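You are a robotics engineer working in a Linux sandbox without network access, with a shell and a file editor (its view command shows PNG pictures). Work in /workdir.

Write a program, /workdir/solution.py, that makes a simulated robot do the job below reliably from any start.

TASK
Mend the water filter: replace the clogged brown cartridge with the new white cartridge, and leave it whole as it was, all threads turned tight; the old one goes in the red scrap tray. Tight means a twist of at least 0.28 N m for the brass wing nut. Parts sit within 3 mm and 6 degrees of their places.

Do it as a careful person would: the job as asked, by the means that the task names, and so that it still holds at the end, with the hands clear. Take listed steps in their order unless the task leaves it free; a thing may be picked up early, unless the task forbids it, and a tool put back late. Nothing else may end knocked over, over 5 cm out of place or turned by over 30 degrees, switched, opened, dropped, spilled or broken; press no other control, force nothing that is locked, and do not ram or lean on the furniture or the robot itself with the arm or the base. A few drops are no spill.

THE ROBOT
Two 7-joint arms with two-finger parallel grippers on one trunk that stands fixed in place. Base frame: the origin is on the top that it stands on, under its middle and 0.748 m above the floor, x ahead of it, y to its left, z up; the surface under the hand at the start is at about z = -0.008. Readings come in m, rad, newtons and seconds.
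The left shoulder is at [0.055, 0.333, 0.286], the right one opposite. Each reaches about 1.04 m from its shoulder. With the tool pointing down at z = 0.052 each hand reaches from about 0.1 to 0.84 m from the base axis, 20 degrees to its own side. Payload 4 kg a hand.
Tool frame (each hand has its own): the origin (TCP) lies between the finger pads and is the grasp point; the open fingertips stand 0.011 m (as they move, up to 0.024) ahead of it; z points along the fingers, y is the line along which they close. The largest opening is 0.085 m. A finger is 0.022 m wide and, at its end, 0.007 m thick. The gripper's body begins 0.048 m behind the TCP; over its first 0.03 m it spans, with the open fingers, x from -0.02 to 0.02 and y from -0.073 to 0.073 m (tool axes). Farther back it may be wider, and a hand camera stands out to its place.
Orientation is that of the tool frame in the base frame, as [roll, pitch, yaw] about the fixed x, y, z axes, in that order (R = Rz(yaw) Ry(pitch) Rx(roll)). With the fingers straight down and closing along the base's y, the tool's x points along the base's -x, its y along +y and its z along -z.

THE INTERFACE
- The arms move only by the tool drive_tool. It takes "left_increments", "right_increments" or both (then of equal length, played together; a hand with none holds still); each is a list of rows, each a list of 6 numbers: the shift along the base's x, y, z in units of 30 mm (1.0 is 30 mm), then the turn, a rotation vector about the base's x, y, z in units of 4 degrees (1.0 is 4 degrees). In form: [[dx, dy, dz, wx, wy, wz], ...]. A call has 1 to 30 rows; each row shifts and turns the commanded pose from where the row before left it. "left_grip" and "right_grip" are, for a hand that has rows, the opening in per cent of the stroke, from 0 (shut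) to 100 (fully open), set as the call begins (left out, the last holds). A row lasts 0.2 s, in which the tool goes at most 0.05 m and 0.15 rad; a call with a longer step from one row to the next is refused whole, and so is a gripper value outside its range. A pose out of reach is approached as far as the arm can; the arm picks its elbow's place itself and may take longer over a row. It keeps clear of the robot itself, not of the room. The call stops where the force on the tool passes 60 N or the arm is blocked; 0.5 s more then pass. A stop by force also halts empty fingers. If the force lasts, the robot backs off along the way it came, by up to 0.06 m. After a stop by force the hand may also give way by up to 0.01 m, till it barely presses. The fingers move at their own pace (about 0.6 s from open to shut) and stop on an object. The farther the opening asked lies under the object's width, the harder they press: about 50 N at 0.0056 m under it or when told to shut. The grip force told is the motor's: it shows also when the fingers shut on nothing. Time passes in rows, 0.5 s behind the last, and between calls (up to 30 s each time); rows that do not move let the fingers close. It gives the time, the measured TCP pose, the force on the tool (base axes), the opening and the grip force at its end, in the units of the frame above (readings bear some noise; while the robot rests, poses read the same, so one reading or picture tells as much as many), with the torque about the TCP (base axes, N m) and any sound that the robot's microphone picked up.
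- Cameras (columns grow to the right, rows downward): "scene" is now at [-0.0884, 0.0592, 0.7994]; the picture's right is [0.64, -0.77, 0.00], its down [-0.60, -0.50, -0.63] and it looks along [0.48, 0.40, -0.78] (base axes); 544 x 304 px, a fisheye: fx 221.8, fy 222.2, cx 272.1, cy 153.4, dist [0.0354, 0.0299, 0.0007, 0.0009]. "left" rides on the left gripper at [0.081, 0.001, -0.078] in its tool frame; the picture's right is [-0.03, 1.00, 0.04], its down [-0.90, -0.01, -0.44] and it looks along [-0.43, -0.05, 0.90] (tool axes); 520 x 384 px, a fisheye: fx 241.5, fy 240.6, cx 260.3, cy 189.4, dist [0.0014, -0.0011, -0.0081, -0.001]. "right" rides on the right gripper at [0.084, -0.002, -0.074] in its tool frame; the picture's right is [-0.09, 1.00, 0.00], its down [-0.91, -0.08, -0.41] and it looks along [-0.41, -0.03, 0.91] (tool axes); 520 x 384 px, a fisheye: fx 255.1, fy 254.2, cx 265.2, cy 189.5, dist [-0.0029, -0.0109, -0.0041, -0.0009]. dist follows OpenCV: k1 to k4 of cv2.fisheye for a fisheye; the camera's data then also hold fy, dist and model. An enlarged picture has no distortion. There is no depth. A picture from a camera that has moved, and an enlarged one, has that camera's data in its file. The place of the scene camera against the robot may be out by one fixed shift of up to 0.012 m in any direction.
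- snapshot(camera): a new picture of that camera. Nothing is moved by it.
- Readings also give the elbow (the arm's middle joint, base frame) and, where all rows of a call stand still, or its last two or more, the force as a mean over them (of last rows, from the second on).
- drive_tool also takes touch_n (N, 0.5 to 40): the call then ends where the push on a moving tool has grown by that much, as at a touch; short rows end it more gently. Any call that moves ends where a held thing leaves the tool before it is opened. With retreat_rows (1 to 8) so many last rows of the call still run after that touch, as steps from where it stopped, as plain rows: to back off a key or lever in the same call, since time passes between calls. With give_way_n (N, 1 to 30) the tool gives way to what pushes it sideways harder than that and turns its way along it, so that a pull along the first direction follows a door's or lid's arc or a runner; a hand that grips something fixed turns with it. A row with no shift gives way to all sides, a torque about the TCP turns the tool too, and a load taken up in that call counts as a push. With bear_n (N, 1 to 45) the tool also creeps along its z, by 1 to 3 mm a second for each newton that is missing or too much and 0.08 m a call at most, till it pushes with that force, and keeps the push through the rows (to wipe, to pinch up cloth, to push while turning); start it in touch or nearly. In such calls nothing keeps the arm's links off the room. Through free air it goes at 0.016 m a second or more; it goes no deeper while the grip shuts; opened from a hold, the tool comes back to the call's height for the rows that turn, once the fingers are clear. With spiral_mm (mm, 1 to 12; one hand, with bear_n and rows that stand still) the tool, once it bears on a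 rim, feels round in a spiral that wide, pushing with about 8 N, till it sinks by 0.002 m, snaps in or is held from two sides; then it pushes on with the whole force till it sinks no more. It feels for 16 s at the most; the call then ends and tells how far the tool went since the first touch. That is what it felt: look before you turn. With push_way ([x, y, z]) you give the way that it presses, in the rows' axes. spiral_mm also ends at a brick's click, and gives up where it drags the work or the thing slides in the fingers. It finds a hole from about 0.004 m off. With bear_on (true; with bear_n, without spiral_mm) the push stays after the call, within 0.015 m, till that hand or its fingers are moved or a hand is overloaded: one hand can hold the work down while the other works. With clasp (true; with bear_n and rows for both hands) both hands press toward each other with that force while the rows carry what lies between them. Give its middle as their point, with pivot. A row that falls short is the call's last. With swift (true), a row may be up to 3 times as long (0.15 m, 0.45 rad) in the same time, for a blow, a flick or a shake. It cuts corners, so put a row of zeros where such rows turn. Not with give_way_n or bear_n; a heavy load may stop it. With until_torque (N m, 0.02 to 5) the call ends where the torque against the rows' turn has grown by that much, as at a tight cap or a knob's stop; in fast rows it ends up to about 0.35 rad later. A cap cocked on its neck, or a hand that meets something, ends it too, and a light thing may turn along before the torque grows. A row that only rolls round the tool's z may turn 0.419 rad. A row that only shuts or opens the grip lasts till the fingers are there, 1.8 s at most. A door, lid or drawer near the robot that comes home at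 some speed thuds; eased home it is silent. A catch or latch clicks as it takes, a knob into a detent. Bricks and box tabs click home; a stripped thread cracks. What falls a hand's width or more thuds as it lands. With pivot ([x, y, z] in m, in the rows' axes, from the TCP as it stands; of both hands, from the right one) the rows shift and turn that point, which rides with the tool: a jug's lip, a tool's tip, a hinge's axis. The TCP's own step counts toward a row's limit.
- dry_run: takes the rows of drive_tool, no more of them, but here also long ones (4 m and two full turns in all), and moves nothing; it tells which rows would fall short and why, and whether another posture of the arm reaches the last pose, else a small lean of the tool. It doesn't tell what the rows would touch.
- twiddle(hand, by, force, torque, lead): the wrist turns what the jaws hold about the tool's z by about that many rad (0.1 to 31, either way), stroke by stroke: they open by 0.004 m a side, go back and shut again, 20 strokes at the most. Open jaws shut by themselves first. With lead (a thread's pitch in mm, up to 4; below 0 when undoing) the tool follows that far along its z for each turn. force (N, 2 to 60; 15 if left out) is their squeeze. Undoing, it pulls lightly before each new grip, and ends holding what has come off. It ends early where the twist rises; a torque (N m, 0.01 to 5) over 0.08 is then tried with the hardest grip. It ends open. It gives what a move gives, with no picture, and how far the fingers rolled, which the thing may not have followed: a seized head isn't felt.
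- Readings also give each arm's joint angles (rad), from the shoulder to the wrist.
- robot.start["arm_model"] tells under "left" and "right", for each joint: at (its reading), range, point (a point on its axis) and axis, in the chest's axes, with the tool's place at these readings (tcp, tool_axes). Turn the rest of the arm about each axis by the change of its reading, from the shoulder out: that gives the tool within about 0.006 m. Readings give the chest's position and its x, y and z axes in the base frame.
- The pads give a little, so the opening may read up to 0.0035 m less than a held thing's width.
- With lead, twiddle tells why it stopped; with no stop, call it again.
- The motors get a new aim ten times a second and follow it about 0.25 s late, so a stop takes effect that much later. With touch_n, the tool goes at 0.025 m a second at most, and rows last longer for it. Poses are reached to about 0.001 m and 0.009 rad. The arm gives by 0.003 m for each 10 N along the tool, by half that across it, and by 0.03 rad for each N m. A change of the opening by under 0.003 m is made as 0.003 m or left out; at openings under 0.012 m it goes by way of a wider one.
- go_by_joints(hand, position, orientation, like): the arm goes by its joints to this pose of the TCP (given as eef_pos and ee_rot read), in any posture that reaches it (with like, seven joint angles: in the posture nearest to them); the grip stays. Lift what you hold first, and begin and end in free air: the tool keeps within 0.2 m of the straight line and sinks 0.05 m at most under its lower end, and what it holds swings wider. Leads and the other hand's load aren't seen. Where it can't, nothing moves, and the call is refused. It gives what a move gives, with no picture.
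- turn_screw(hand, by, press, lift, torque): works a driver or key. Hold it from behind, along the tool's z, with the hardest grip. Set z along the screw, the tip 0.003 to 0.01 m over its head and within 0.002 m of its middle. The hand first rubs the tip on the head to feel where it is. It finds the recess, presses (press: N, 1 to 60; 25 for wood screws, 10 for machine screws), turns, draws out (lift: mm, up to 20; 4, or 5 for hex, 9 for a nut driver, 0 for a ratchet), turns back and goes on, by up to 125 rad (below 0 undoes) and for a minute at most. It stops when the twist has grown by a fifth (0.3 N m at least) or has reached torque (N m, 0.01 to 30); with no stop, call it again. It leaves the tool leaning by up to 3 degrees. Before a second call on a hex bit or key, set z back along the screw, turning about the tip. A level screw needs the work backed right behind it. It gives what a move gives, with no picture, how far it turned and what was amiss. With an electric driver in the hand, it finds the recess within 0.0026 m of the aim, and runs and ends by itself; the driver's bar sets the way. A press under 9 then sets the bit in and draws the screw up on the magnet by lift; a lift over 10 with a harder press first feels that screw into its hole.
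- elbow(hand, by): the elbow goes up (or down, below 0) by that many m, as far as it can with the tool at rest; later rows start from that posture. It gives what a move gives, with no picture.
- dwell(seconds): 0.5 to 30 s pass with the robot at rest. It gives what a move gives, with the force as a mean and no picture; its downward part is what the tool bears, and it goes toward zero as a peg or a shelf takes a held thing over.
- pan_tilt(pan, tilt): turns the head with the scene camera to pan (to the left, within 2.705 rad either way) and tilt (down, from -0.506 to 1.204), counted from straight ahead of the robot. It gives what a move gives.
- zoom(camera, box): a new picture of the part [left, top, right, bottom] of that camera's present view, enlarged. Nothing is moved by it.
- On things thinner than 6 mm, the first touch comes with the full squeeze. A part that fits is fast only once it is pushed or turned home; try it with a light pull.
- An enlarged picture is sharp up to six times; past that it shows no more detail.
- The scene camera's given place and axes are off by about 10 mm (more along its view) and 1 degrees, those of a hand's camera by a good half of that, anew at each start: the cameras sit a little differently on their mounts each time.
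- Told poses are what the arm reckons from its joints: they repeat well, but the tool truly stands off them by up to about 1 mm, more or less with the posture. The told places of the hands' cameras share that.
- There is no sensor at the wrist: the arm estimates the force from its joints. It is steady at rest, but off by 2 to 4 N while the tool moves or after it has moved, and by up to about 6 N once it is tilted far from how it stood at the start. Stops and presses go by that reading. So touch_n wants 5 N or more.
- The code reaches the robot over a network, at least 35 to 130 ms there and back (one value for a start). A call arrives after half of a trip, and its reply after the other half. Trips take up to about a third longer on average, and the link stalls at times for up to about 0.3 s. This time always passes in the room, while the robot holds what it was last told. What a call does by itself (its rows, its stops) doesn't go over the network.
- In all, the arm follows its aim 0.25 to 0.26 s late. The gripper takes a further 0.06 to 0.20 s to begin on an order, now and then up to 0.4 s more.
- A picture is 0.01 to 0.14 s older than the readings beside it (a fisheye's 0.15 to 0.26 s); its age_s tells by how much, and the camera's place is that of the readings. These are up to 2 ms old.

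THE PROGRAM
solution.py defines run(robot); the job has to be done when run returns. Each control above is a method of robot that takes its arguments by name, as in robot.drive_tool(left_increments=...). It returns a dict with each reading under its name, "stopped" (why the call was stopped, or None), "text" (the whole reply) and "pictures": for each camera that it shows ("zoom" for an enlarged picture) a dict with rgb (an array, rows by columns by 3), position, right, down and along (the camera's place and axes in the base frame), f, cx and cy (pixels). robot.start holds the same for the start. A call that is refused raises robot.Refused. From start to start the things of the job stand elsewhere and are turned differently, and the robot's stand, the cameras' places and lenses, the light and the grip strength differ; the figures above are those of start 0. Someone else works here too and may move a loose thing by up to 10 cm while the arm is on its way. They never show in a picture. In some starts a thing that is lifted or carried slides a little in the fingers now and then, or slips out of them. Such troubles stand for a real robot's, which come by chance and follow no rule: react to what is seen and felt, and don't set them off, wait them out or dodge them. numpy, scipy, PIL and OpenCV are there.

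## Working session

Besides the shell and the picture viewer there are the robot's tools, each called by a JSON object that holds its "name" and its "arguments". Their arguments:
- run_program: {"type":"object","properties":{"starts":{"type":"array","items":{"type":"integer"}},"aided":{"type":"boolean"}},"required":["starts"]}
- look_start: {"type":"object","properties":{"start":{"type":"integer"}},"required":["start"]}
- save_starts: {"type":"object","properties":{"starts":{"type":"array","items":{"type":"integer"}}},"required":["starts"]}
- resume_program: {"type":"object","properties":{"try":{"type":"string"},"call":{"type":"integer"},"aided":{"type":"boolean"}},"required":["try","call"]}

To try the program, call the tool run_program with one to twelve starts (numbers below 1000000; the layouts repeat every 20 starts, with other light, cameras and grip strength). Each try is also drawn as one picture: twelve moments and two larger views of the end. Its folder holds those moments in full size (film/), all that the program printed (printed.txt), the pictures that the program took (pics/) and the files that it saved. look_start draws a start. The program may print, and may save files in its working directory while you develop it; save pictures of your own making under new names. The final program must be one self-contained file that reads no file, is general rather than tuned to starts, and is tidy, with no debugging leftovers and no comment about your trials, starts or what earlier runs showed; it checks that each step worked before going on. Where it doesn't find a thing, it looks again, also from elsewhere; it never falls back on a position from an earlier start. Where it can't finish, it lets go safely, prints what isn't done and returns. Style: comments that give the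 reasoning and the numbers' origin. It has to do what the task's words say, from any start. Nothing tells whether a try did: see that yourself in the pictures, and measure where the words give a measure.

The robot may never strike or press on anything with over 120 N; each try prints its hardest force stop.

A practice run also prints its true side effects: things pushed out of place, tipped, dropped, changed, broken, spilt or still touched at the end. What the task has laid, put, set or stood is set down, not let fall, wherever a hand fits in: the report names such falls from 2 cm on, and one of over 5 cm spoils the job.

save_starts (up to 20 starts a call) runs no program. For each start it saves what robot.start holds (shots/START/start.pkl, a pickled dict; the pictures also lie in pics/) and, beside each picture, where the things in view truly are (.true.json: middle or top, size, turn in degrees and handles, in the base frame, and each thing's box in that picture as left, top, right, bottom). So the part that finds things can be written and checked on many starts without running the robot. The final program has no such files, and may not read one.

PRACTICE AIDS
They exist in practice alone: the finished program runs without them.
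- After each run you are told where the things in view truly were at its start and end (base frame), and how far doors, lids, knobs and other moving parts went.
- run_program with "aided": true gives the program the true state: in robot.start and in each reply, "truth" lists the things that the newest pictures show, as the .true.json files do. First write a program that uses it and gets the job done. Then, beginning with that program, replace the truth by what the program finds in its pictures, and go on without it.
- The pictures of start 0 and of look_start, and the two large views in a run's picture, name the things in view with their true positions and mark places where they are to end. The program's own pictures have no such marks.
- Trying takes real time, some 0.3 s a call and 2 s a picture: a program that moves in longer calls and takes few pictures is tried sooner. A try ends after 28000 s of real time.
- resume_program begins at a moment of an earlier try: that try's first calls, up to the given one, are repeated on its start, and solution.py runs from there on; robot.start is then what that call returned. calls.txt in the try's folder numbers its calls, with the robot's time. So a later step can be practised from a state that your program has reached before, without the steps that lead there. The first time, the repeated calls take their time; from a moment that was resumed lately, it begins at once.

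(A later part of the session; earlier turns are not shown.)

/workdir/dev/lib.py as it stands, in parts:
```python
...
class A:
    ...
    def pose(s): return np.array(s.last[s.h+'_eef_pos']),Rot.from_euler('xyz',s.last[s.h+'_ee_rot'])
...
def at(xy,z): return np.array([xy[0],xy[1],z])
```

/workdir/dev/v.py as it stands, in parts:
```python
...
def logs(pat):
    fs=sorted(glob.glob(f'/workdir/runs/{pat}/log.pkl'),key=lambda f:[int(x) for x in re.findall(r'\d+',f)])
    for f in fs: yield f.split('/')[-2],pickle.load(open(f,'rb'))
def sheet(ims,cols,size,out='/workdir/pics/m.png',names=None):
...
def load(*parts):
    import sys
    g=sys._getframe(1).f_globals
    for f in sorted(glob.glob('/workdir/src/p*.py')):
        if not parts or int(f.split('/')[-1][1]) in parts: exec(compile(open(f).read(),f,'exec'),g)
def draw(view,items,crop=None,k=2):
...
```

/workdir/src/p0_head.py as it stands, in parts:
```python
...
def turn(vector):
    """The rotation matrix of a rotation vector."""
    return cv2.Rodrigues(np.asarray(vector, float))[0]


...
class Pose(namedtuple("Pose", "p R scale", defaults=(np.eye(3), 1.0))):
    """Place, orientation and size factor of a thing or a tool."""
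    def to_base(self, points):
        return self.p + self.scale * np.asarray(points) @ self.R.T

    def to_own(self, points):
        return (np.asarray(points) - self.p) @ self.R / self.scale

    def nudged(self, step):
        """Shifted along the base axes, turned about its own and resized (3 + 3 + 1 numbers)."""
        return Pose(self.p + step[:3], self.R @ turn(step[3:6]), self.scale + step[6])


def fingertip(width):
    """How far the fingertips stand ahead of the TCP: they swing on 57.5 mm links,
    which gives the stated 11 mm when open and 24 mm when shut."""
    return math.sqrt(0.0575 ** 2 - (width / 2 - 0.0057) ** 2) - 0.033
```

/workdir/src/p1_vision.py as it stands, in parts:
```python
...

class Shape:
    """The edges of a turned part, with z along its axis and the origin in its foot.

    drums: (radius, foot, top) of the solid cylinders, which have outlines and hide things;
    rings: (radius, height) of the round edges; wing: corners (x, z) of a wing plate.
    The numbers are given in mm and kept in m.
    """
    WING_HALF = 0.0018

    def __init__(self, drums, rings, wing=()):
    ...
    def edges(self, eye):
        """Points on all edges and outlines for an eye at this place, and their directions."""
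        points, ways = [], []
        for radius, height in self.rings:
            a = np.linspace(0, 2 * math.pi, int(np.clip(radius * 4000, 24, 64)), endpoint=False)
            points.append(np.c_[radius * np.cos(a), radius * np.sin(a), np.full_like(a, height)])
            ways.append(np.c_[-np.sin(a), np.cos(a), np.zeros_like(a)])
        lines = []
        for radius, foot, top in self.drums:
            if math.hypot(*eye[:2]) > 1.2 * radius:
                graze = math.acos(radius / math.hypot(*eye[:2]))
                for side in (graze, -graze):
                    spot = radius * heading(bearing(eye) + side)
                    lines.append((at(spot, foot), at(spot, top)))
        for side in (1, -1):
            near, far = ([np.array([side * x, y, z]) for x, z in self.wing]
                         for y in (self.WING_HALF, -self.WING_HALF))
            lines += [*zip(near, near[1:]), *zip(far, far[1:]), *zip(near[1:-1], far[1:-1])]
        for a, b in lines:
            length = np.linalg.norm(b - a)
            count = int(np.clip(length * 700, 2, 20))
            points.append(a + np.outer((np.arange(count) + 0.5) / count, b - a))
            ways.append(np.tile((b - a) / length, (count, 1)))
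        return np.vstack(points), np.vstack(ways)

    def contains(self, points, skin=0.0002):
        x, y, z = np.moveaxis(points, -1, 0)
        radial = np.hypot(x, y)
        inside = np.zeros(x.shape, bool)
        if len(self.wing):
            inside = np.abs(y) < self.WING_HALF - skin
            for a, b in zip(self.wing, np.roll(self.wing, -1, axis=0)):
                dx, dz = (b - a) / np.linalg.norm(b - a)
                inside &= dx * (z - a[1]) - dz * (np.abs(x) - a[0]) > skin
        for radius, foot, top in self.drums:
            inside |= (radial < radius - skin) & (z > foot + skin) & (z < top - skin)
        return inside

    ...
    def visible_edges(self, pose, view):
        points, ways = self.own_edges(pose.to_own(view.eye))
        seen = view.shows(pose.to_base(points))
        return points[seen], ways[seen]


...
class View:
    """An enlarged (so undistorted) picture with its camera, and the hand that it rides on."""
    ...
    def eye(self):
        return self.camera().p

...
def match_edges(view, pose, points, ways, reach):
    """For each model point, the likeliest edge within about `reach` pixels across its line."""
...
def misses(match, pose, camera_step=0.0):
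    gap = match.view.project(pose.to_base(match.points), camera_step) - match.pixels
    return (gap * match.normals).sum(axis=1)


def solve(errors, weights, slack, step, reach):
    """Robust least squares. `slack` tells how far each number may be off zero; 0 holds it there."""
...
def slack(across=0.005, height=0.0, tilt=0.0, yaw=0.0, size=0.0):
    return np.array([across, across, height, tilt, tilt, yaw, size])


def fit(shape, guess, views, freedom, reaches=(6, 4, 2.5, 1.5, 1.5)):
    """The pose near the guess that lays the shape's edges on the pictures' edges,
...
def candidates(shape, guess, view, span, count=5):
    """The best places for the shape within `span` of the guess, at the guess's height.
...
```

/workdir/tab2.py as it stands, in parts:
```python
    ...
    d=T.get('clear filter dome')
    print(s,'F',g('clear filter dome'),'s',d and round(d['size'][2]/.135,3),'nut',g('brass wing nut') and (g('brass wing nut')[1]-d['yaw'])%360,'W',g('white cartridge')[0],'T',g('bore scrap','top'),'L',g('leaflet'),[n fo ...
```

View /workdir/pics/m.png

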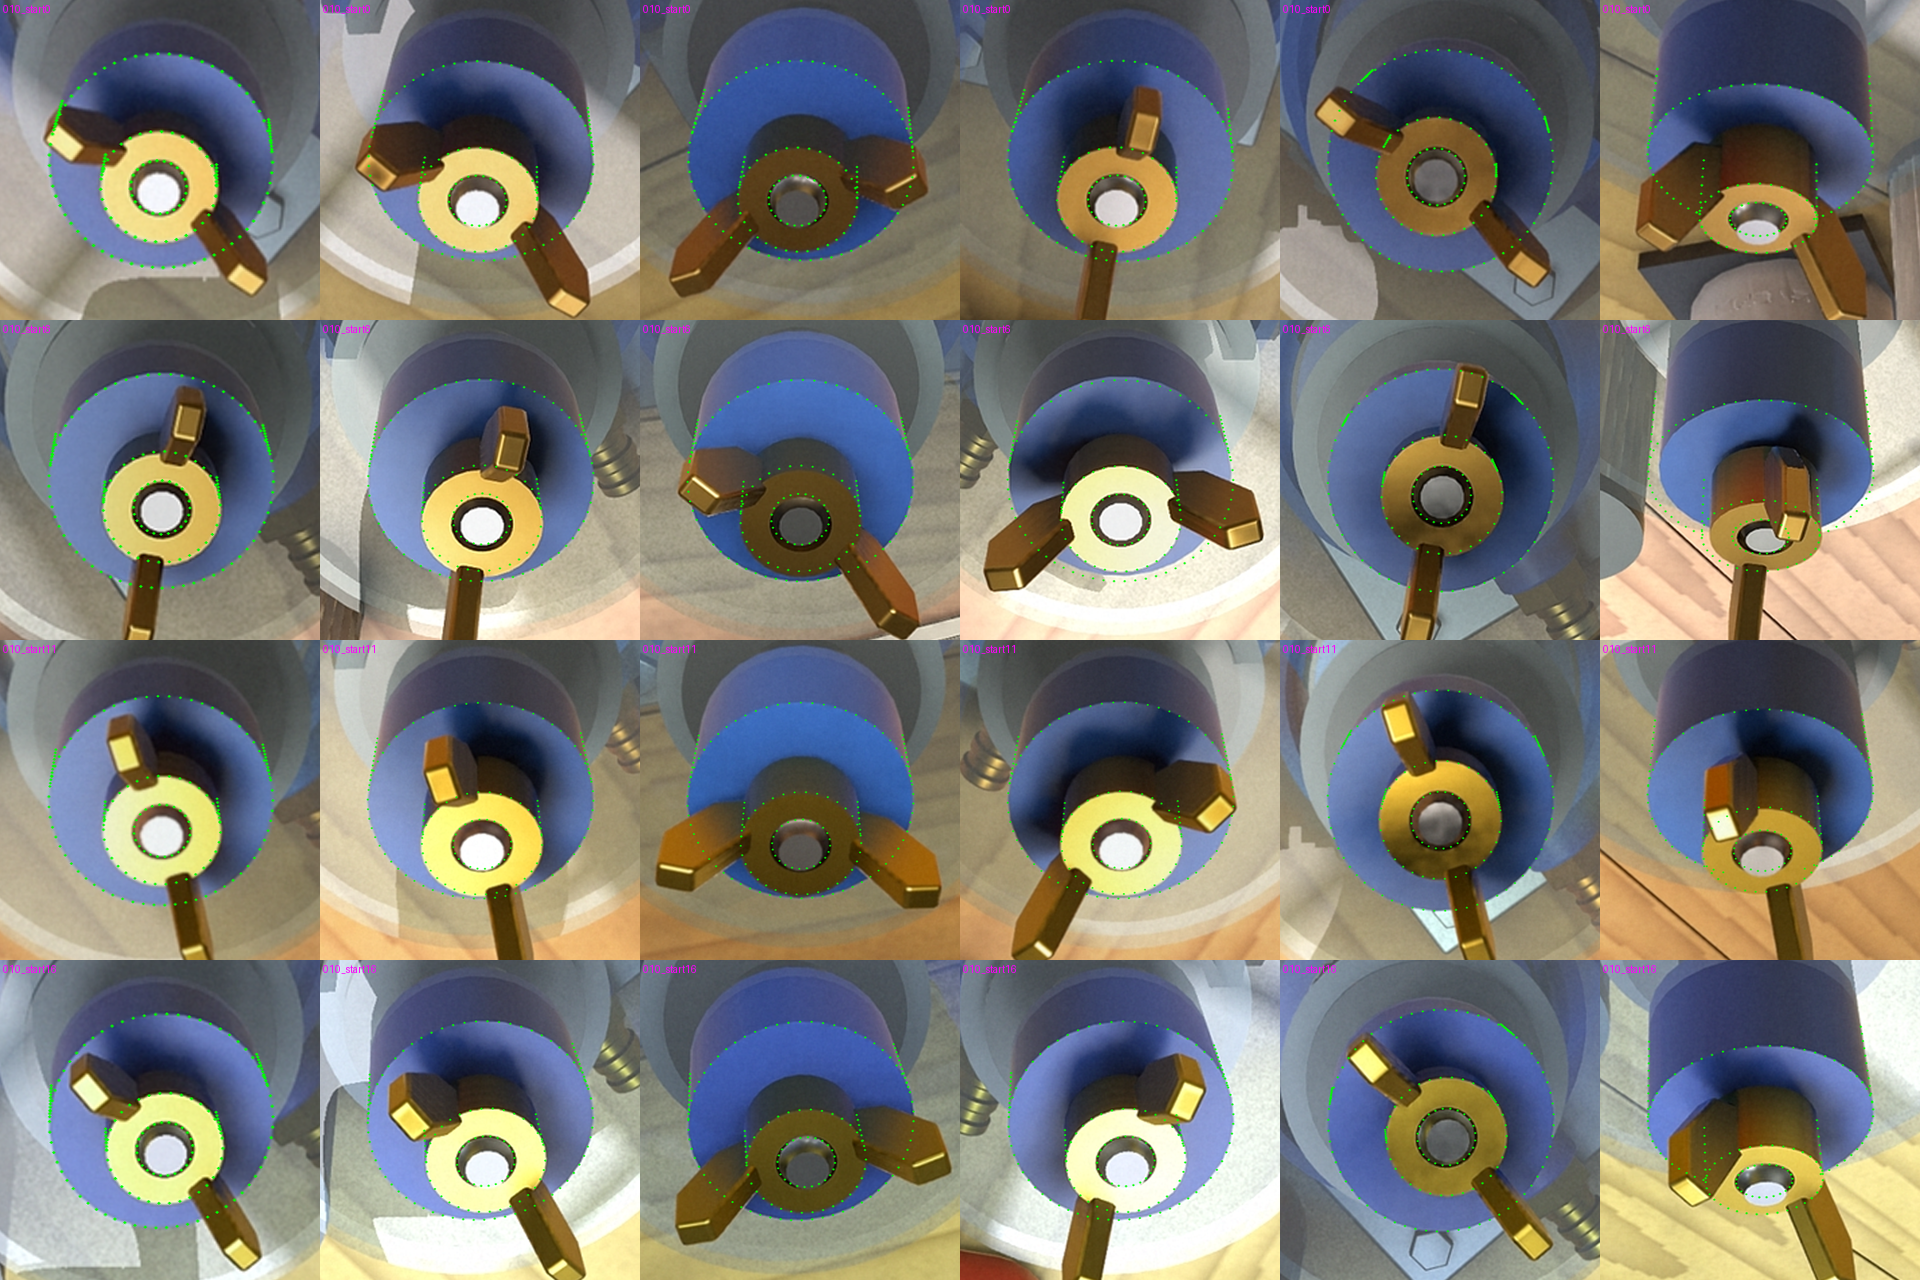

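```bash
cd /workdir && python - <<'E'
s=open('/workdir/src/p1_vision.py').read()
old=s[s.index("        for a, b in lines:\n"):s.index("    def contains")]
new='''        straight = points_on(lines, eye)
        return np.vstack([*points, straight[0]]), np.vstack([*ways, straight[1]])

'''
s=s.replace(old,new)
s=s.replace('''class Shape:
''','''def points_on(lines, eye):
    """Points along straight edges, about 1 mm apart as the eye sees them, and their directions."""
    points, ways = [], []
    for a, b in np.reshape(lines, (-1, 2, 3)):
        seen_length = np.linalg.norm(np.cross(b - a, eye - a)) / np.linalg.norm(eye - a)
        count = min(int(seen_length / 0.001), 20)
        points += [a + (k + 0.5) / count * (b - a) for k in range(count)]
        ways += [(b - a) / np.linalg.norm(b - a)] * count
    return np.reshape(points, (-1, 3)), np.reshape(ways, (-1, 3))


class Shape:
''')
open('/workdir/src/p1_vision.py','w').write(s)
E
cat > dev/cal.py <<'E'
from v import *
import time,sys
load(0,1)
def mk(r,h): return View(r['pictures']['zoom'],Pose(np.array(r[h+'_eef_pos']),Rotation.from_euler('xyz',r[h+'_ee_rot']).as_matrix()),r[h+'_gripper_width'])
TOP=Shape([(17,-17,0),(8.5,0,11)],[(17,0),(8.5,11),(4.2,11)])
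KNOB=Shape([(17,-17,0)],[(17,0)])
HUB=Shape([(8.5,0,11)],[(8.5,11),(4.2,11)])
def pads(v):
    t=fingertip(v.width); L=[]
    for s in(1,-1):
        y=s*v.width/2; o=y+s*.0075
        L+=[[(-.011,y,t-.034),(-.011,y,t-.005)],[(-.007,y,t),(.007,y,t)],[(.0101,y+s*.001,t-.0009),(.0101,o-s*.001,t-.0009)],[(.011,o,t-.004),(.011,o,t-.010)]]
    return points_on(L,v.tool.to_own(v.eye))
def calib(L,ks):
    h=L['h']; d=L['T']['clear filter dome']; g=Pose(at(d['centre'],d['foot_top_z'][1]),np.eye(3),1.0)
    views=[mk(L['log'][k][1],h) for k in ks]; M=[]
    for v in views:
        p,q=max([fit(TOP,x,[v],slack(.005,.005)) for x in candidates(TOP,g,v,.02,2)],key=lambda a:a[1])
        for j,sh in enumerate((KNOB,HUB)):
            pp,q=fit(sh,p,[v],slack(.005,.005)); M.append((j,match_edges(v,pp,*sh.visible_edges(pp,v),1.5)))
    step=np.zeros(20); sl=np.r_[slack(.01,.01,size=.1),slack(.01,.01,size=.1),[.005]*3,[.01]*3]
    for it,reach in enumerate((30,10,3,1,1,.7,.7)):
        if it>3:
            M=[]
            for v in views:
                v.error=step[14:]
                for j,sh in enumerate((KNOB,HUB)):
                    pp=g.nudged(step[7*j:]); M.append((j,match_edges(v,pp,*sh.visible_edges(pp,v),2)))
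                v.error=np.zeros(6)
        err=lambda t:np.concatenate([misses(m,g.nudged(t[7*j:]),t[14:]) for j,m in M]); w=np.concatenate([m.weights for j,m in M])
        step=solve(err,w,sl,step,reach)
    return g,step,np.median(np.abs(err(step))[w>.5]),d['size'][2]/.135
if __name__=='__main__':
  ims=[];out={}
  for name,L in logs('010_*'):
    g,step,res,s=calib(L,eval(sys.argv[1])); out[name]=(g,step)
    o=[]
    for k in (2,4,6,8):
        v=mk(L['log'][k][1],L['h']); v.error=step[14:]; st=np.zeros(7)
        for reach in(6,3,1.5):
            m=match_edges(v,v.tool.nudged(st),*pads(v),reach); st=solve(lambda t:misses(m,v.tool.nudged(t)),m.weights,slack(.005,.005),st,reach/2)
        o.append(st[:3]@v.tool.R*1000)
        if k==4: ims.append(draw(v,[v.tool.to_base(pads(v)[0])],1.1))
    print(name[4:].ljust(8),L['h'][0],np.round(step[:3]*1000,1),np.round((step[7:10]-step[:3])*1000,2),np.round([1+step[6]-s,step[13]-step[6]],3),'cam',np.round(step[14:]*1000,1),round(res,2),'pad',np.round(o[0],1),np.round(np.mean(o[1:],0),1),np.round(np.ptp(o[1:],axis=0).max(),2))
  sheet(ims,4,480); pickle.dump({k:(tuple(a),b) for k,(a,b) in out.items()},open('cal.pkl','wb'))
E
cd dev && python cal.py "(1,3,5,7)"; python cal.py "(1,3,5,7,9,10)"
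```

```text
start0   l [ 0.3 -0.3  0.1] [-0.05 -0.02  0.08] [0.003 0.004] cam [ 7.9  4.5 -5.4 -3.  -0.3 11.9] 0.27 pad [ 0.1 -0.3 -1. ] [-0.  -0.3 -1.2] 0.44
start2   l [-0.3 -0.6 -5.6] [-0.04  0.04  1.34] [-0.006  0.007] cam [ 0.7 -7.2  2.7  2.4 -8.4  7.1] 0.26 pad [0.1 0.4 6.8] [-0.7  0.   6.7] 0.34
start4   l [-0.4 -0.3  8.3] [-0.02 -0.04 -0.02] [0.001 0.004] cam [  3.   -0.9 -11.4   3.2   4.1  -7.6] 0.17 pad [ 0.9  0.  -4.3] [ 0.3  0.1 -8. ] 2.64
start6   l [-0.5 -0.2 -9.1] [0.02 0.01 1.7 ] [-0.001  0.005] cam [  0.1   3.2   4.1   1.1   8.9 -14.5] 0.22 pad [0.5 0.3 7.5] [0.2 0.1 7.7] 0.64
start7   l [ 0.2  0.6 -8.5] [-0.07  0.03  2.  ] [-0.006  0.004] cam [ 2.  -7.   9.9 -4.2 -5.2  0.4] 0.31 pad [-0.4 -0.   1.6] [-0.8 -0.   8.4] 0.67
start8   l [-0.5 -0.1 13.6] [0.03 0.02 1.14] [0.    0.004] cam [ 1.9  7.5 -9.3  4.3 -2.4  1. ] 0.21 pad [ 0.5 -0.1 -0. ] [ 0.1 -0.1 -1.6] 1.2
start11  l [-1.4 -0.6  3.8] [-0.01 -0.02  0.53] [0.009 0.007] cam [ 8.3 -2.5 -5.7  3.4 -4.6 -2.4] 0.28 pad [ 0.8 -0.  -5. ] [ 1.   0.1 -4.6] 1.2
start13  l [ -0.4  -0.4 -17.2] [ 0.01  0.01 -0.06] [-0.003  0.004] cam [-0.6 -8.3  5.   1.3 -3.2  1.9] 0.28 pad [ 0.6 -0.2 -0.3] [0.2 0.  8.5] 1.61
start14  l [0.6 0.4 0.2] [ 0.01 -0.08  0.16] [-0.003  0.008] cam [  3.5  -2.6   6.4  -7.8 -10.6  -2.5] 0.48 pad [ 0.6 -0.2 -1.1] [-0.3 -0.2 -1. ] 0.42
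start16  l [-0.2 -0.5 -2.4] [ 0.   -0.02  0.03] [-0.01   0.006] cam [ -3.5  -1.7  -2.7 -10.3  -5.5  19.9] 0.32 pad [-0.1 -0.6  2.9] [-0.6 -0.4  2.9] 0.79
start17  l [-0.1  0.5 15.4] [ 0.01 -0.01 -0.07] [-0.005  0.007] cam [ 2.9  4.9 -8.8  2.2 -5.  -3.6] 0.22 pad [ 1.  -0.2  0.6] [ 0.4 -0.2 -0.9] 2.52
start19  l [ 0.3 -0.4 -4.3] [-0.03  0.    0.06] [0.002 0.004] cam [ 3.5 -2.9  7.8  6.3 -1.5 -3.9] 0.39 pad [0.7 0.2 2.7] [0.6 0.2 2.5] 0.23
start0   l [ 0.1 -0.3 -0.3] [-0.02 -0.01  0.01] [-0.002  0.006] cam [ 6.1  3.9 -4.2 -4.9 10.1 -8.6] 0.44 pad [-0.4  0.2 -0. ] [-0.6  0.1  0.1] 0.51
start2   l [-0.3 -0.6  0.5] [-0.02  0.01  1.48] [-0.     0.006] cam [ 0.5 -4.5 -4.   2.9 -8.   7.3] 0.38 pad [ 0.5  0.3 -0.4] [-0.3 -0.  -0.5] 0.37
start4   l [-0.5 -0.4  1.1] [ 0.01 -0.04  0.08] [-0.007  0.003] cam [ 5.1 -3.2 -3.5  6.3 -4.2 16.9] 0.33 pad [-0.2 -0.8 -0.9] [-0.5 -0.5 -0.5] 0.68
start6   l [-0.4 -0.2 -0.8] [0.01 0.   1.7 ] [0.005 0.004] cam [ 0.9  6.5 -4.8  1.6  2.6 -5. ] 0.23 pad [ 0.7  0.1 -1.7] [ 0.5  0.1 -1.7] 0.65
start7   l [ 0.3  0.6 -0.1] [ 0.01 -0.    2.12] [-0.003  0.005] cam [  3.4  -4.3   1.5  -5.7 -10.6  10.4] 0.39 pad [-0.1 -0.2  0.2] [-0.4 -0.1 -0.2] 0.68
start8   l [-0.5 -0.1 -0.1] [ 0.05 -0.01  1.08] [0.008 0.005] cam [  0.1   0.8   1.5   1.4   7.8 -21.3] 0.35 pad [ 1.2  0.8 -2.8] [ 1.   0.4 -2.2] 0.59
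start11  l [-1.5 -0.5  1.8] [ 0.01 -0.    0.61] [0.009 0.006] cam [ 12.2  -3.2  -3.5   0.5 -24.   42.8] 0.45 pad [ 1.3 -1.5 -0.5] [ 1.4 -0.7 -1.3] 1.36
start13  l [-0.4 -0.3  0.8] [ 0.    0.   -0.02] [-0.008  0.003] cam [ -0.2  -0.1 -10.4   2.4   0.1  -4.9] 0.27 pad [-0.  -0.  -0.4] [-0.5  0.1 -0.2] 0.33
start14  l [ 0.7  0.5 -0.4] [ 0.02 -0.14  0.04] [0.002 0.01 ] cam [  3.7  -3.1   6.2  -9.6 -11.8  -6.2] 0.46 pad [ 0.9  0.1 -1. ] [ 0.   0.1 -1. ] 0.4
start16  l [-0.1 -0.4  0.6] [-0.01 -0.07  0.17] [-0.016  0.004] cam [-3.   0.2 -4.5 -8.  -7.6 19.2] 0.39 pad [-0.8 -0.3  0.8] [-1.3 -0.1  0.9] 0.62
start17  l [-0.1  0.6 -0.2] [ 0.02 -0.01 -0.05] [-0.003  0.006] cam [  3.4  -2.4   4.8   1.5  -0.5 -12.3] 0.22 pad [ 0.8  0.1 -1.1] [-0.   0.  -1.3] 0.54
start19  l [ 0.4 -0.3  0.1] [-0.02 -0.03 -0.  ] [0.005 0.004] cam [  2.8  -1.3   3.5   4.9   2.  -13.7] 0.44 pad [ 1.2  0.7 -2.2] [ 1.   0.5 -2.2] 0.25
```

View /workdir/pics/m.png

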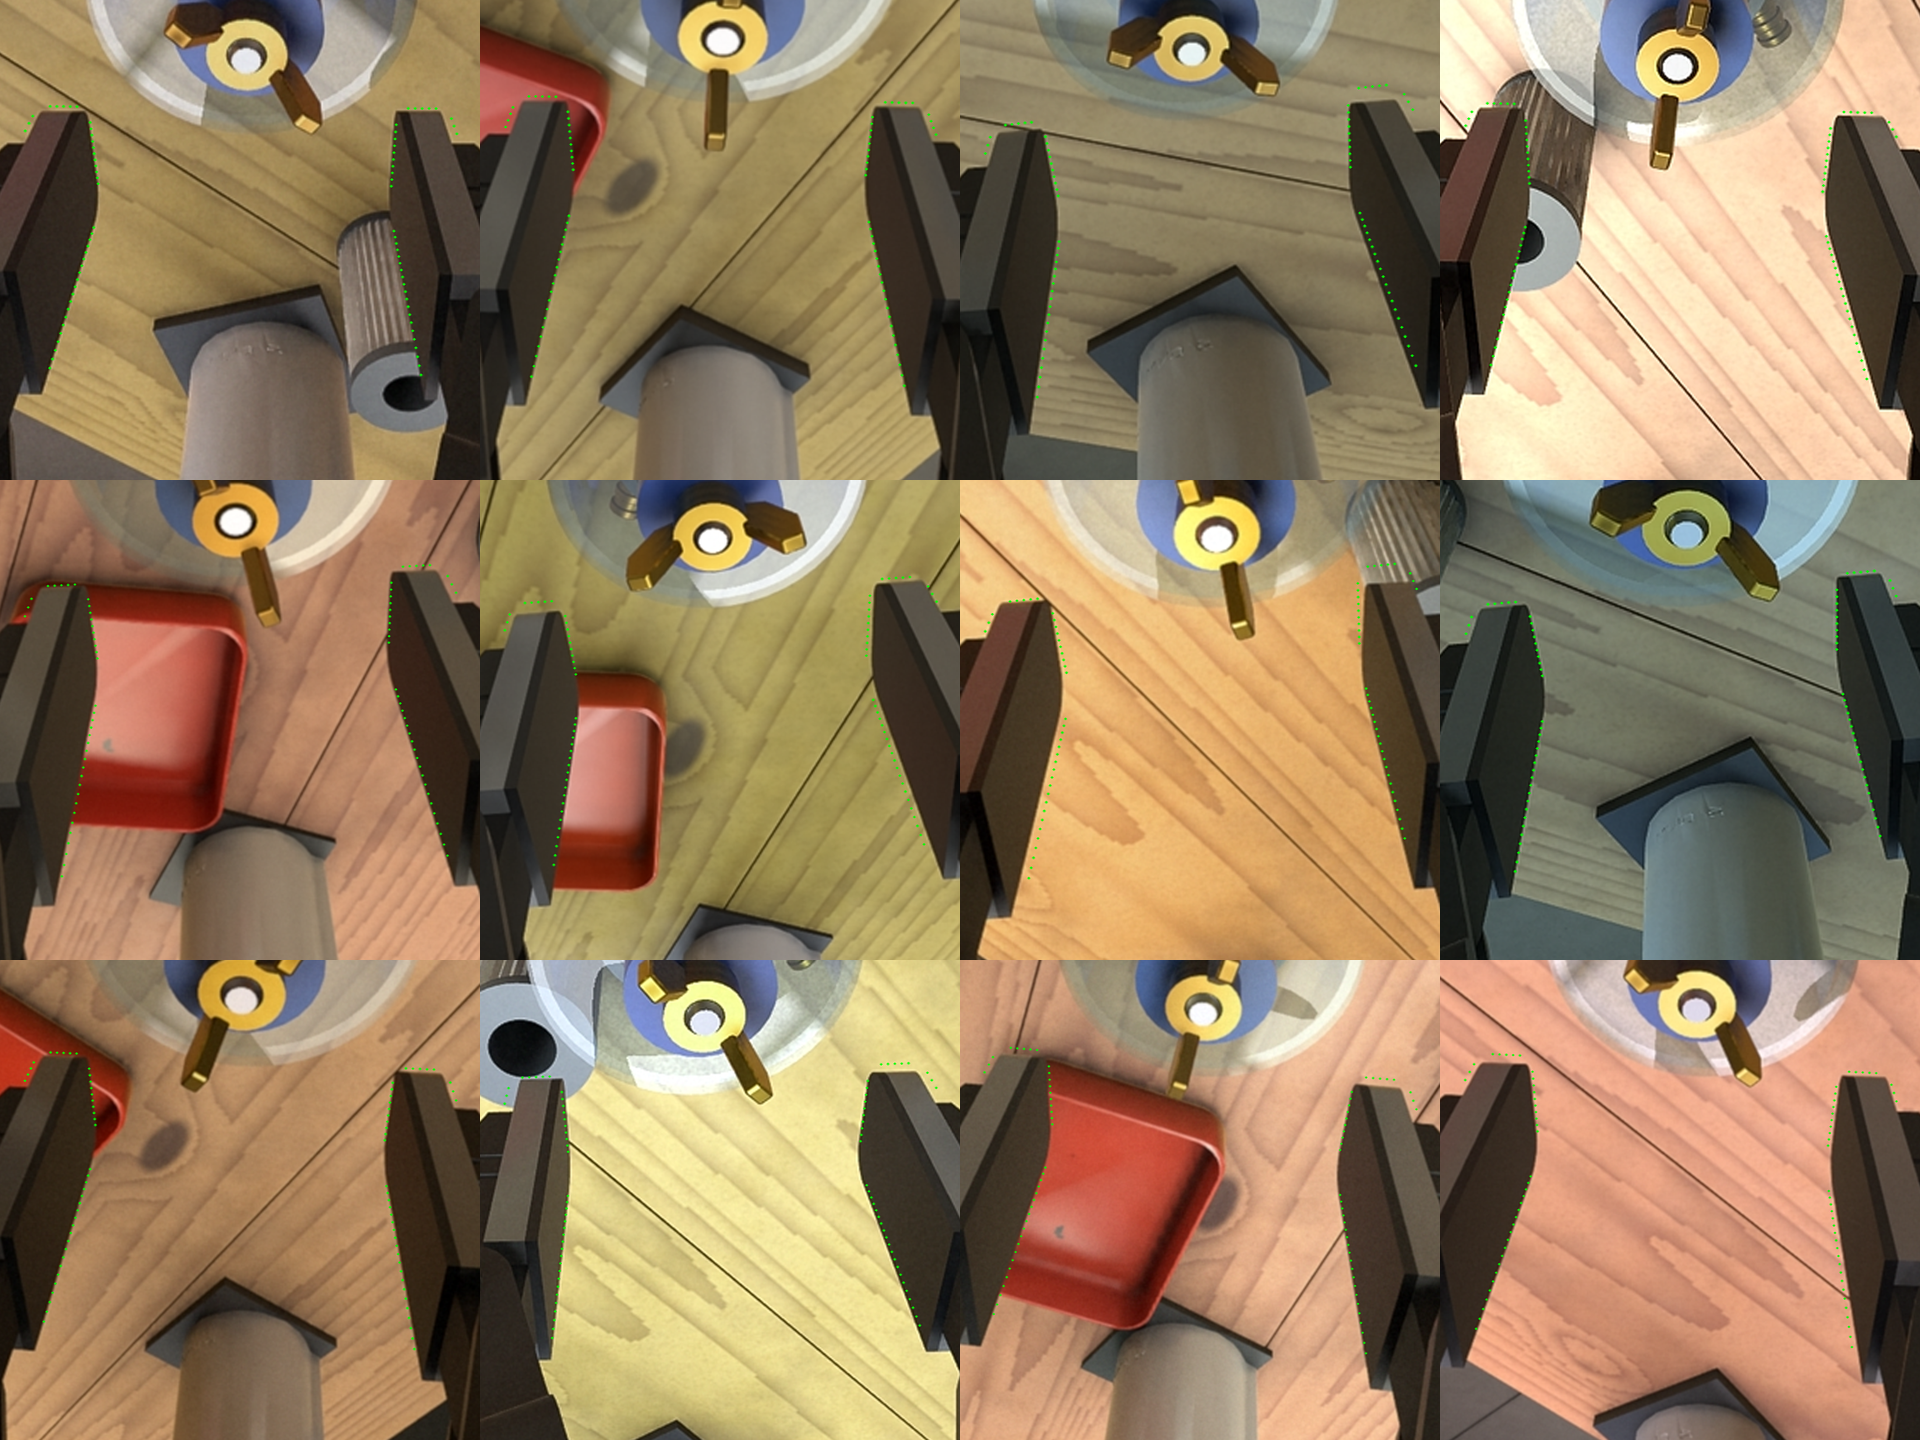

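```bash
cd /workdir/dev && cat > cal2.py <<'E'
from cal import *
from scipy.optimize import least_squares
def padpts(v,P):
    yi,th,r,dz,hw,ln=P/1000
    t=fingertip(v.width)+dz; pts=[];ws=[];ids=[]
    def line(a,b,n,i):
        a=np.array(a);b=np.array(b)
        for k in range(n): pts.append(a+(k+.5)/n*(b-a)); ws.append((b-a)/np.linalg.norm(b-a)); ids.append(i)
    for s in(1,-1):
        y=s*(v.width/2+yi); o=y+s*th
        line((-hw,y,t-.034),(-hw,y,t-.007),16,0); line((-.005,y,t),(.005,y,t),10,1)
        a=math.atan2(.073,t+.075); x,z=hw-r+r*math.cos(a),t-r+r*math.sin(a)
        line((x,y+s*.001,z),(x,o-s*.0015,z),8,2); line((hw,o,t-.006),(hw,o,t-.011),5,3)
        line((-hw,y+s*.0004,t-ln),(-hw,y+s*.0012,t-ln),3,4)
    return np.array(pts),np.array(ws),np.array(ids)
Ls=list(logs('010_*')); C=pickle.load(open('cal.pkl','rb'))
P=np.array([0,6.5,4.5,0,11,37.5])
V=[[mk(L['log'][k][1],L['h']) for k in(2,4,6,8)] for n,L in Ls]
E=[C[n][1][14:].copy() for n,L in Ls]
# knob matches
KM=[];KP=[]
for (n,L),e in zip(Ls,E):
    g=Pose(*C[n][0]); st=C[n][1]; M=[]
    for k in(1,3,5,7,9,10):
        v=mk(L['log'][k][1],L['h']); v.error=e
        for j,sh in enumerate((KNOB,HUB)):
            pp,q=fit(sh,g.nudged(st[7*j:]),[v],slack(.002,.002),(3,2,1.5)); M.append((j,match_edges(v,pp,*sh.visible_edges(pp,v),1.5)))
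        v.error=np.zeros(6)
    KM.append(M); KP.append(g)
S=[C[n][1].copy() for n,L in Ls]
sl=np.r_[slack(.01,.01,size=.1),slack(.01,.01,size=.1),[.005]*3,[.01]*3]
def errs(i,t,P,M):
    return np.concatenate([misses(m._replace(points=padpts(m.view,P)[0]),m.view.tool,t[14:]) for m in M]+[misses(m,KP[i].nudged(t[7*j:]),t[14:]) for j,m in KM[i]])
for it,reach in enumerate((12,8,5,3,2,2,1.5,1.5,1.5)):
    H=np.diag(1/np.array([1,1,1,1,.3,1])**2); b=np.zeros(6); R=[]
    for i in range(len(Ls)):
        M=[]
        for v in V[i]:
            v.error=S[i][14:]; M.append(match_edges(v,v.tool,*padpts(v,P)[:2],reach)); v.error=np.zeros(6)
        w=np.concatenate([m.weights for m in M]+[m.weights*.03 for j,m in KM[i]])
        S[i]=solve(lambda t:errs(i,t,P,M),w,sl,S[i],reach/2)
        e=errs(i,S[i],P,M); free=np.flatnonzero(sl)
        J=np.column_stack([(errs(i,S[i]+1e-3*sl[k]*np.eye(20)[k],P,M)-e)/1e-3 for k in free]); K=np.column_stack([(errs(i,S[i],P+1e-2*np.eye(6)[k],M)-e)/1e-2 for k in range(6)])
        W=w/(1+(2*e/reach)**2)*4/reach**2; A=np.linalg.inv(J.T*W@J+np.eye(len(free))); X=K.T*W@J
        H+=K.T*W@K-X@A@X.T; b+=K.T*W@e; R.append(e[:84*4].reshape(4,84))
    P=P-np.linalg.solve(H,b); print(P)
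R=np.array(R); ids=padpts(V[0][0],P)[2]
for k in range(5): print(k,[ (round(np.median(R[:,s][...,ids==k]),2),round(np.median(np.abs(R[:,s][...,ids==k])),2)) for s in(slice(0,1),slice(1,4))])
ims=[]
for i,(n,L) in enumerate(Ls):
    st=S[i]; s=L['T']['clear filter dome']['size'][2]/.135; o=[]
    for j,m in KM[i]:
        if j==0:
            m.view.error=st[14:]; p0=KP[i].nudged(st); p,q=fit(KNOB,p0,[m.view],slack(.005,.005)); o.append((p.p-p0.p)@m.view.tool.R*1000)
    print(n[4:].ljust(8),np.round(st[:3]*1000,1),np.round([1+st[6]-s,st[13]-st[6]],3),'cam',np.round(st[14:]*1000,1),*np.round(o,1))
    v=V[i][1]; v.error=st[14:]; ims.append(draw(v,[v.tool.to_base(padpts(v,P)[0])],1.1))
sheet(ims,4,480); pickle.dump({n:(C[n][0],S[i]) for i,(n,L) in enumerate(Ls)},open('cal2.pkl','wb'))
E
time python cal2.py
```

```text
[-0.1501  6.5345  4.6429  0.0211 10.8573 37.2309]
[-0.1684  6.5843  4.6627 -0.0426 10.8294 37.1918]
[-0.1689  6.5672  4.7482 -0.0422 10.8474 37.1795]
[-0.1662  6.5522  4.8077 -0.0514 10.8595 37.1863]
[-0.1722  6.5261  4.9057  0.1684 10.8758 37.1818]
[-0.1152  6.6257  4.5393 -1.3879 10.8209 37.2427]
[-0.4204  5.8608  7.7282  9.3699 11.3344 37.2369]
[-0.0439  8.4231 -2.9796  5.9103  8.5567 38.6958]
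[-1.4406  6.3689  0.5813  6.9911  9.7021 35.9418]
0 [(np.float64(0.13), np.float64(1.81)), (np.float64(-0.01), np.float64(2.03))]
1 [(np.float64(1.88), np.float64(3.65)), (np.float64(2.44), np.float64(3.54))]
2 [(np.float64(1.53), np.float64(3.03)), (np.float64(0.59), np.float64(2.23))]
3 [(np.float64(-0.07), np.float64(0.43)), (np.float64(1.35), np.float64(3.21))]
4 [(np.float64(0.84), np.float64(2.17)), (np.float64(2.91), np.float64(3.22))]
start0   [ 0.2 -0.2  0.4] [0.005 0.006] cam [  5.7   3.9  -6.1  -7.   11.5 -11.5] [-0.1 -0.   0.1] [ 0.2 -0.  -0.5] [ 0.1  0.1 -0.1] [ 0.3 -0.2 -0.3] [-0.4  0.1 -0.4] [-0.3 -0.   0.7]
start2   [-0.4 -0.5  1.4] [-0.009  0.005] cam [ 0.6 -4.2 -3.2  2.2 -8.2  7.7] [ 0.1  0.  -0.5] [-0.2 -0.1  0.1] [ 0.   0.1 -0.3] [ 0.1  0.  -0.1] [ 0.1 -0.  -0. ] [0.4 0.1 0.3]
start4   [-0.5 -0.4  1. ] [0.003 0.005] cam [ 2.7 -3.9 -4.8  1.9  5.8 -8.4] [-0.2 -0.   0.2] [ 0.  -0.1 -0.1] [-0.   0.1  0.4] [ 0.  -0.1 -0.1] [-0.2  0.1  0.3] [-0.1  0.4  0.1]
start6   [-0.4 -0.1 -0.1] [-0.002  0.005] cam [ 1.6  7.  -4.3  3.1 -0.6  2.9] [-0.  0. -0.] [-0.2  0.2 -0.2] [-0.1  0.1  0.1] [ 0.  -0.  -0.1] [-0.1 -0.1 -0.1] [ 0.2 -0.1  0.2]
start7   [ 0.3  0.6 -0.4] [0.004 0.006] cam [ 2.5 -5.1  0.9 -9.5 -6.8  2.1] [-0.2  0.   0.3] [0.  0.1 0.1] [ 0.1 -0.1 -0.1] [-0.2  0.  -0.4] [ 0.  -0.2  0.2] [-0.2  0.   0.3]
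start8   [-0.5 -0.1  1. ] [0.001 0.005] cam [ 1.3  1.4  1.8  2.8  0.7 -2.7] [-0.2  0.2  0.3] [-0.1 -0.  -0. ] [-0.   0.1 -0. ] [ 0.  -0.1  0.1] [-0.4 -0.1  0.2] [ 0.3 -0.4  0.3]
start11  [-1.4 -0.5  1.1] [-0.005  0.007] cam [  6.6  -2.7  -0.6   8.2   1.6 -18.7] [-0.1 -0.1 -0.1] [-0.1 -0.1  0.1] [-0.2  0.1  0.4] [-0.4 -0.   1. ] [-0.3 -0.5  0.9] [-0.2  0.2  0.2]
start13  [-0.4 -0.3  0.4] [-0.007  0.003] cam [ -1.   -1.1 -10.1  -2.    4.1 -10.9] [-0.   0.  -0.8] [ 0.2 -0.  -0. ] [ 0.1 -0.2 -0.1] [-0.  -0.1 -0.1] [ 0.  -0.   0.1] [-0.2 -0.   0.3]
start14  [ 0.7  0.5 -0.2] [-0.004  0.009] cam [  2.8  -2.6   7.   -7.5  -6.9 -11.9] [ 0.1  0.1 -0.3] [ 0.2  0.1 -0. ] [-0.6 -0.1 -0.2] [ 0.1 -0.  -0.1] [-0.2 -0.2  0.2] [-0.1 -0.1  0.2]
start16  [-0.2 -0.5  0.9] [-0.01   0.003] cam [ -3.2  -0.2  -5.7 -11.1  -5.6  15.6] [ 0.1  0.1 -0.4] [0.1 0.2 0.1] [-0.2  0.3 -0.3] [-0.1  0.3  0. ] [-0.1  0.1  0.1] [ 0.2 -0.2 -0.2]
start17  [-0.1  0.6 -0. ] [-0.009  0.006] cam [  3.2  -2.1   5.6   3.    0.6 -13.5] [ 0.1  0.  -0.2] [-0.2  0.   0.3] [ 0.  -0.   0.1] [-0.2 -0.2  0.2] [ 0.1 -0.  -0.2] [ 0.1 -0.  -0.1]
start19  [ 0.4 -0.3  0.4] [-0.007  0.004] cam [  2.6  -0.4   5.2   9.    2.2 -13.6] [ 0.  -0.  -0.1] [-0.2  0.  -0.3] [-0.1  0.1  0.1] [ 0.1 -0.1  0.2] [-0.2  0.1  0. ] [-0.2 -0.2  0.5]
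real	0m20.600s
user	0m19.567s
sys	0m0.631s
```

```bash
cd /workdir/dev && cat > cal3.py <<'E'
from cal import *
class Pads:
    def __init__(s,w): s.w=w
    def own_edges(s,eye):
        t=fingertip(s.w); L=[]
        for sg in(1,-1):
            y=sg*(s.w/2-.00017); o=y+sg*.00655; hw=.01085
            L+=[[(-hw,y,t-.034),(-hw,y,t-.007)],[(-.006,y,t),(.006,y,t)],[(.0098,y+sg*.0005,t-.0017),(.0098,o-sg*.001,t-.0017)],[(hw,o,t-.005),(hw,o,t-.012)],[(-hw,y+sg*.0003,t-.0372),(-hw,y+sg*.0014,t-.0372)]]
        return points_on(L,eye)
    def visible_edges(s,pose,v): return Pads(v.width).own_edges(pose.to_own(v.eye))
C=pickle.load(open('cal2.pkl','rb')); ims=[]; O=[]
for n,L in logs('010_*'):
    vs=[mk(L['log'][k][1],L['h']) for k in eval(sys.argv[1])]; v0=vs[0]
    for v in vs[1:]: v.told,v.tool=v0.told,v0.tool
    sh=Pads(v0.width)
    c=[x for dz in (-.012,-.006,0,.006,.012) for x in candidates(sh,v0.tool._replace(p=v0.tool.p+dz*UP),v0,.025,1)]
    p,q=max([fit(sh,x,[v0],slack(.01,.01)) for x in c],key=lambda a:a[1])
    p,q2=fit(sh,p,vs,slack(.01,.01,.008,.012),(6,4,2.5,1.5,1,.7,.7))
    own=Pose(v0.tool.to_base(p.to_own(v0.told.p)),v0.tool.R@p.R.T@v0.told.R)
    e=np.r_[v0.told.to_own(own.p),Rotation.from_matrix(v0.told.R.T@own.R).as_rotvec()]
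    g=Pose(*C[n][0]); st=C[n][1]; o=[]
    for k in(1,3,9,10):
        v=mk(L['log'][k][1],L['h']); v.error=e; p0=g.nudged(st)._replace(scale=L['T']['clear filter dome']['size'][2]/.135-.003); pp,_=fit(KNOB,p0,[v],slack(.005,.005),(10,6,4,2,1.5)); o.append((pp.p-p0.p)@v.tool.R*1000)
    print(n[4:].ljust(8),round(q,2),round(q2,2),np.round(e*1000,1),*np.round(o,1)); O.append(o)
    ims.append(draw(v0,[vis(sh,p,v0)],1.1))
print(np.mean(O,0),np.std(O,0))
sheet(ims,4,480)
E
time python cal3.py "(4,2)"
```

```text
start0   0.97 0.98 [ 6.4  4.3 -3.9 -3.1 10.9 -3.2] [0.1 0.8 0.3] [0.1 0.5 0.5] [-0.5  0.6  0.5] [-0.4  0.5  1.4]
start2   0.96 0.95 [-0.  -3.6 -3.6  8.6 -4.8  5.1] [0.6 0.2 0.8] [-0.2 -0.1  0.9] [ 0.1 -0.   0.8] [0.3 0.1 1.3]
start4   0.97 0.96 [ 3.  -3.4 -2.3  8.6  6.9 -6.2] [0.5 0.5 1.5] [-0.   0.2  1.9] [-0.1  0.4  2.1] [-0.   0.7  1.8]
start6   0.96 0.98 [ 0.8  6.8 -2.8  1.4  3.3 -3. ] [-0.6 -0.   0.9] [-0.6  0.   0.9] [-0.6 -0.2  1. ] [-0.2 -0.2  1.3]
start7   0.97 0.95 [ 2.1 -3.8  1.8 -4.9 -2.2 -0.6] [-0.3  0.6 -0.2] [-0.4  0.4  0. ] [-0.4  0.1  0.2] [-0.6  0.4  0.3]
start8   0.96 0.96 [ 1.6  1.2  4.2  7.1 -2.1 -2.5] [ 0.2 -0.2  2. ] [-0.2 -0.2  2.1] [-0.4 -0.2  2.2] [ 0.3 -0.5  2.3]
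start11  0.92 0.95 [ 7.1 -3.1 -0.7  6.5 -1.5 -8.2] [-0.1 -0.2  0.2] [-0.  -0.3  0.3] [-0.2 -0.7  1.1] [-0.1  0.1  0.4]
start13  0.98 0.98 [-0.1  0.4 -9.9  3.3  0.1 -4. ] [-0.6  0.1  0.4] [-0.8  0.1  0.9] [-1.   0.1  0.9] [-1.2  0.   1. ]
start14  0.84 0.87 [ 2.9 -1.6  7.2  0.4 -5.8 -9.6] [0.6 0.4 0.6] [0.  0.3 0.8] [-0.3  0.   0.8] [-0.3  0.1  0.9]
start16  1.0 0.99 [-5.2  0.4 -5.  -6.6  4.9  0.4] [-0.1  0.1  2. ] [-0.5  0.1  1.9] [-0.6 -0.1  1.9] [-0.3 -0.4  1.5]
start17  0.79 0.95 [  3.1  -2.2   6.    6.1   3.6 -15.2] [0.2 0.5 1.8] [-0.4  0.3  1.8] [-0.1  0.3  1.2] [-0.1  0.3  1.4]
start19  0.97 0.97 [ 3.5 -0.9  5.9  6.2 -2.6 -0.5] [-0.7 -0.   1.2] [-0.6 -0.1  0.8] [-0.6 -0.   1.1] [-0.6 -0.3  1.6]
[[-0.0215  0.2285  0.9753]
 [-0.2995  0.1091  1.0676]
 [-0.3905  0.0249  1.1667]
 [-0.283   0.062   1.2582]] [[0.4335 0.3004 0.7022]
 [0.2863 0.231  0.6524]
 [0.2814 0.319  0.5985]
 [0.3962 0.3551 0.5458]]
real	0m6.352s
user	0m6.281s
sys	0m0.181s
```

```bash
cd /workdir
cd dev && cat > geo.py <<'E'
from cal import *
def tune(make,P,items,sig=1.0,reaches=(8,6,4,3,2,1.5,1.5),freedom=None):
    """items: list of [pose, views]; fits the numbers P (mm) of a shape"""
    P=np.array(P,float); P0=P.copy()
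    for reach in reaches:
        sh=make(P); Js=[];es=[];ws=[]
        for it in items:
            if freedom is not None: it[0]=fit(sh,it[0],it[1],freedom,(reach,))[0]
            pose=it[0]
            for v in it[1]:
                eye=pose.to_own(v.eye); allp,allw=sh.edges(eye); pts,ways=sh.visible_edges(pose,v)
                if len(pts)<5: continue
                idx=[np.flatnonzero((allp==p).all(1))[0] for p in pts]
                m=match_edges(v,pose,pts,ways,reach); e=misses(m,pose); J=[]
                for k in range(len(P)):
                    q=make(P+1e-4*np.eye(len(P))[k]).edges(eye)[0]
                    if len(q)!=len(allp): break
                    J.append((misses(m._replace(points=q[idx]),pose)-e)/1e-4)
                else: Js.append(np.array(J).T); es.append(e); ws.append(m.weights)
        J=np.vstack(Js); e=np.concatenate(es); w0=np.concatenate(ws); d=np.zeros(len(P))
        for _ in range(6):
            w=w0/(1+(2*(e+J@d)/reach)**2)*4/reach**2
            d=-np.linalg.solve(J.T*w@J+np.eye(len(P))/sig**2,J.T*w@e+(P-P0)/sig**2)
        P=P+d
    print(np.round(P,2)); return P
if __name__=='__main__':
    C=pickle.load(open('cal2.pkl','rb')); items=[]
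    def make(P):
        s=Shape([(P[0],0,P[1])],[(P[0],P[1]),(P[2],P[1])],P[4:]); s.WING_HALF=P[3]/1000; return s
    for n,L in logs('010_*'):
        g=Pose(*C[n][0]); st=C[n][1]; vs=[mk(L['log'][k][1],L['h']) for k in(3,5,7,9,10)]
        for v in vs: v.error=st[14:]
        items.append([g.nudged(st[7:])._replace(R=turn(UP*np.radians(L['T']['brass wing nut']['yaw'])),scale=1+st[6]),vs])
    P=tune(make,[8.5,11,4.2,1.7, 7,2, 19,14, 18,22, 14,22, 7,12],items,sig=2,reaches=(8,8,6,6,4,4,3,2,1.5,1.5),freedom=slack(.001,0,0,.05))
    sh=make(P); ims=[draw(v,[vis(sh,p,v)],1.2,4) for p,vs in items[::3] for v in vs]
    print([round(fit(sh,p,[v],slack(.001,0,0,.05))[1],2) for p,vs in items[::2] for v in vs])
    sheet(ims,5,380)
E
time python geo.py
```

```text
[ 8.51 11.06  4.31  1.69  9.8   0.01 18.91 12.87 18.83 20.98 14.12 21.8   7.54 11.65]
[0.91, 0.84, 0.81, 0.82, 0.75, 0.87, 0.77, 0.8, 0.79, 0.78, 0.78, 0.82, 0.8, 0.76, 0.71, 0.75, 0.83, 0.78, 0.79, 0.73, 0.75, 0.82, 0.78, 0.75, 0.76, 0.75, 0.83, 0.8, 0.79, 0.7]
real	0m16.046s
user	0m15.750s
sys	0m0.381s
```

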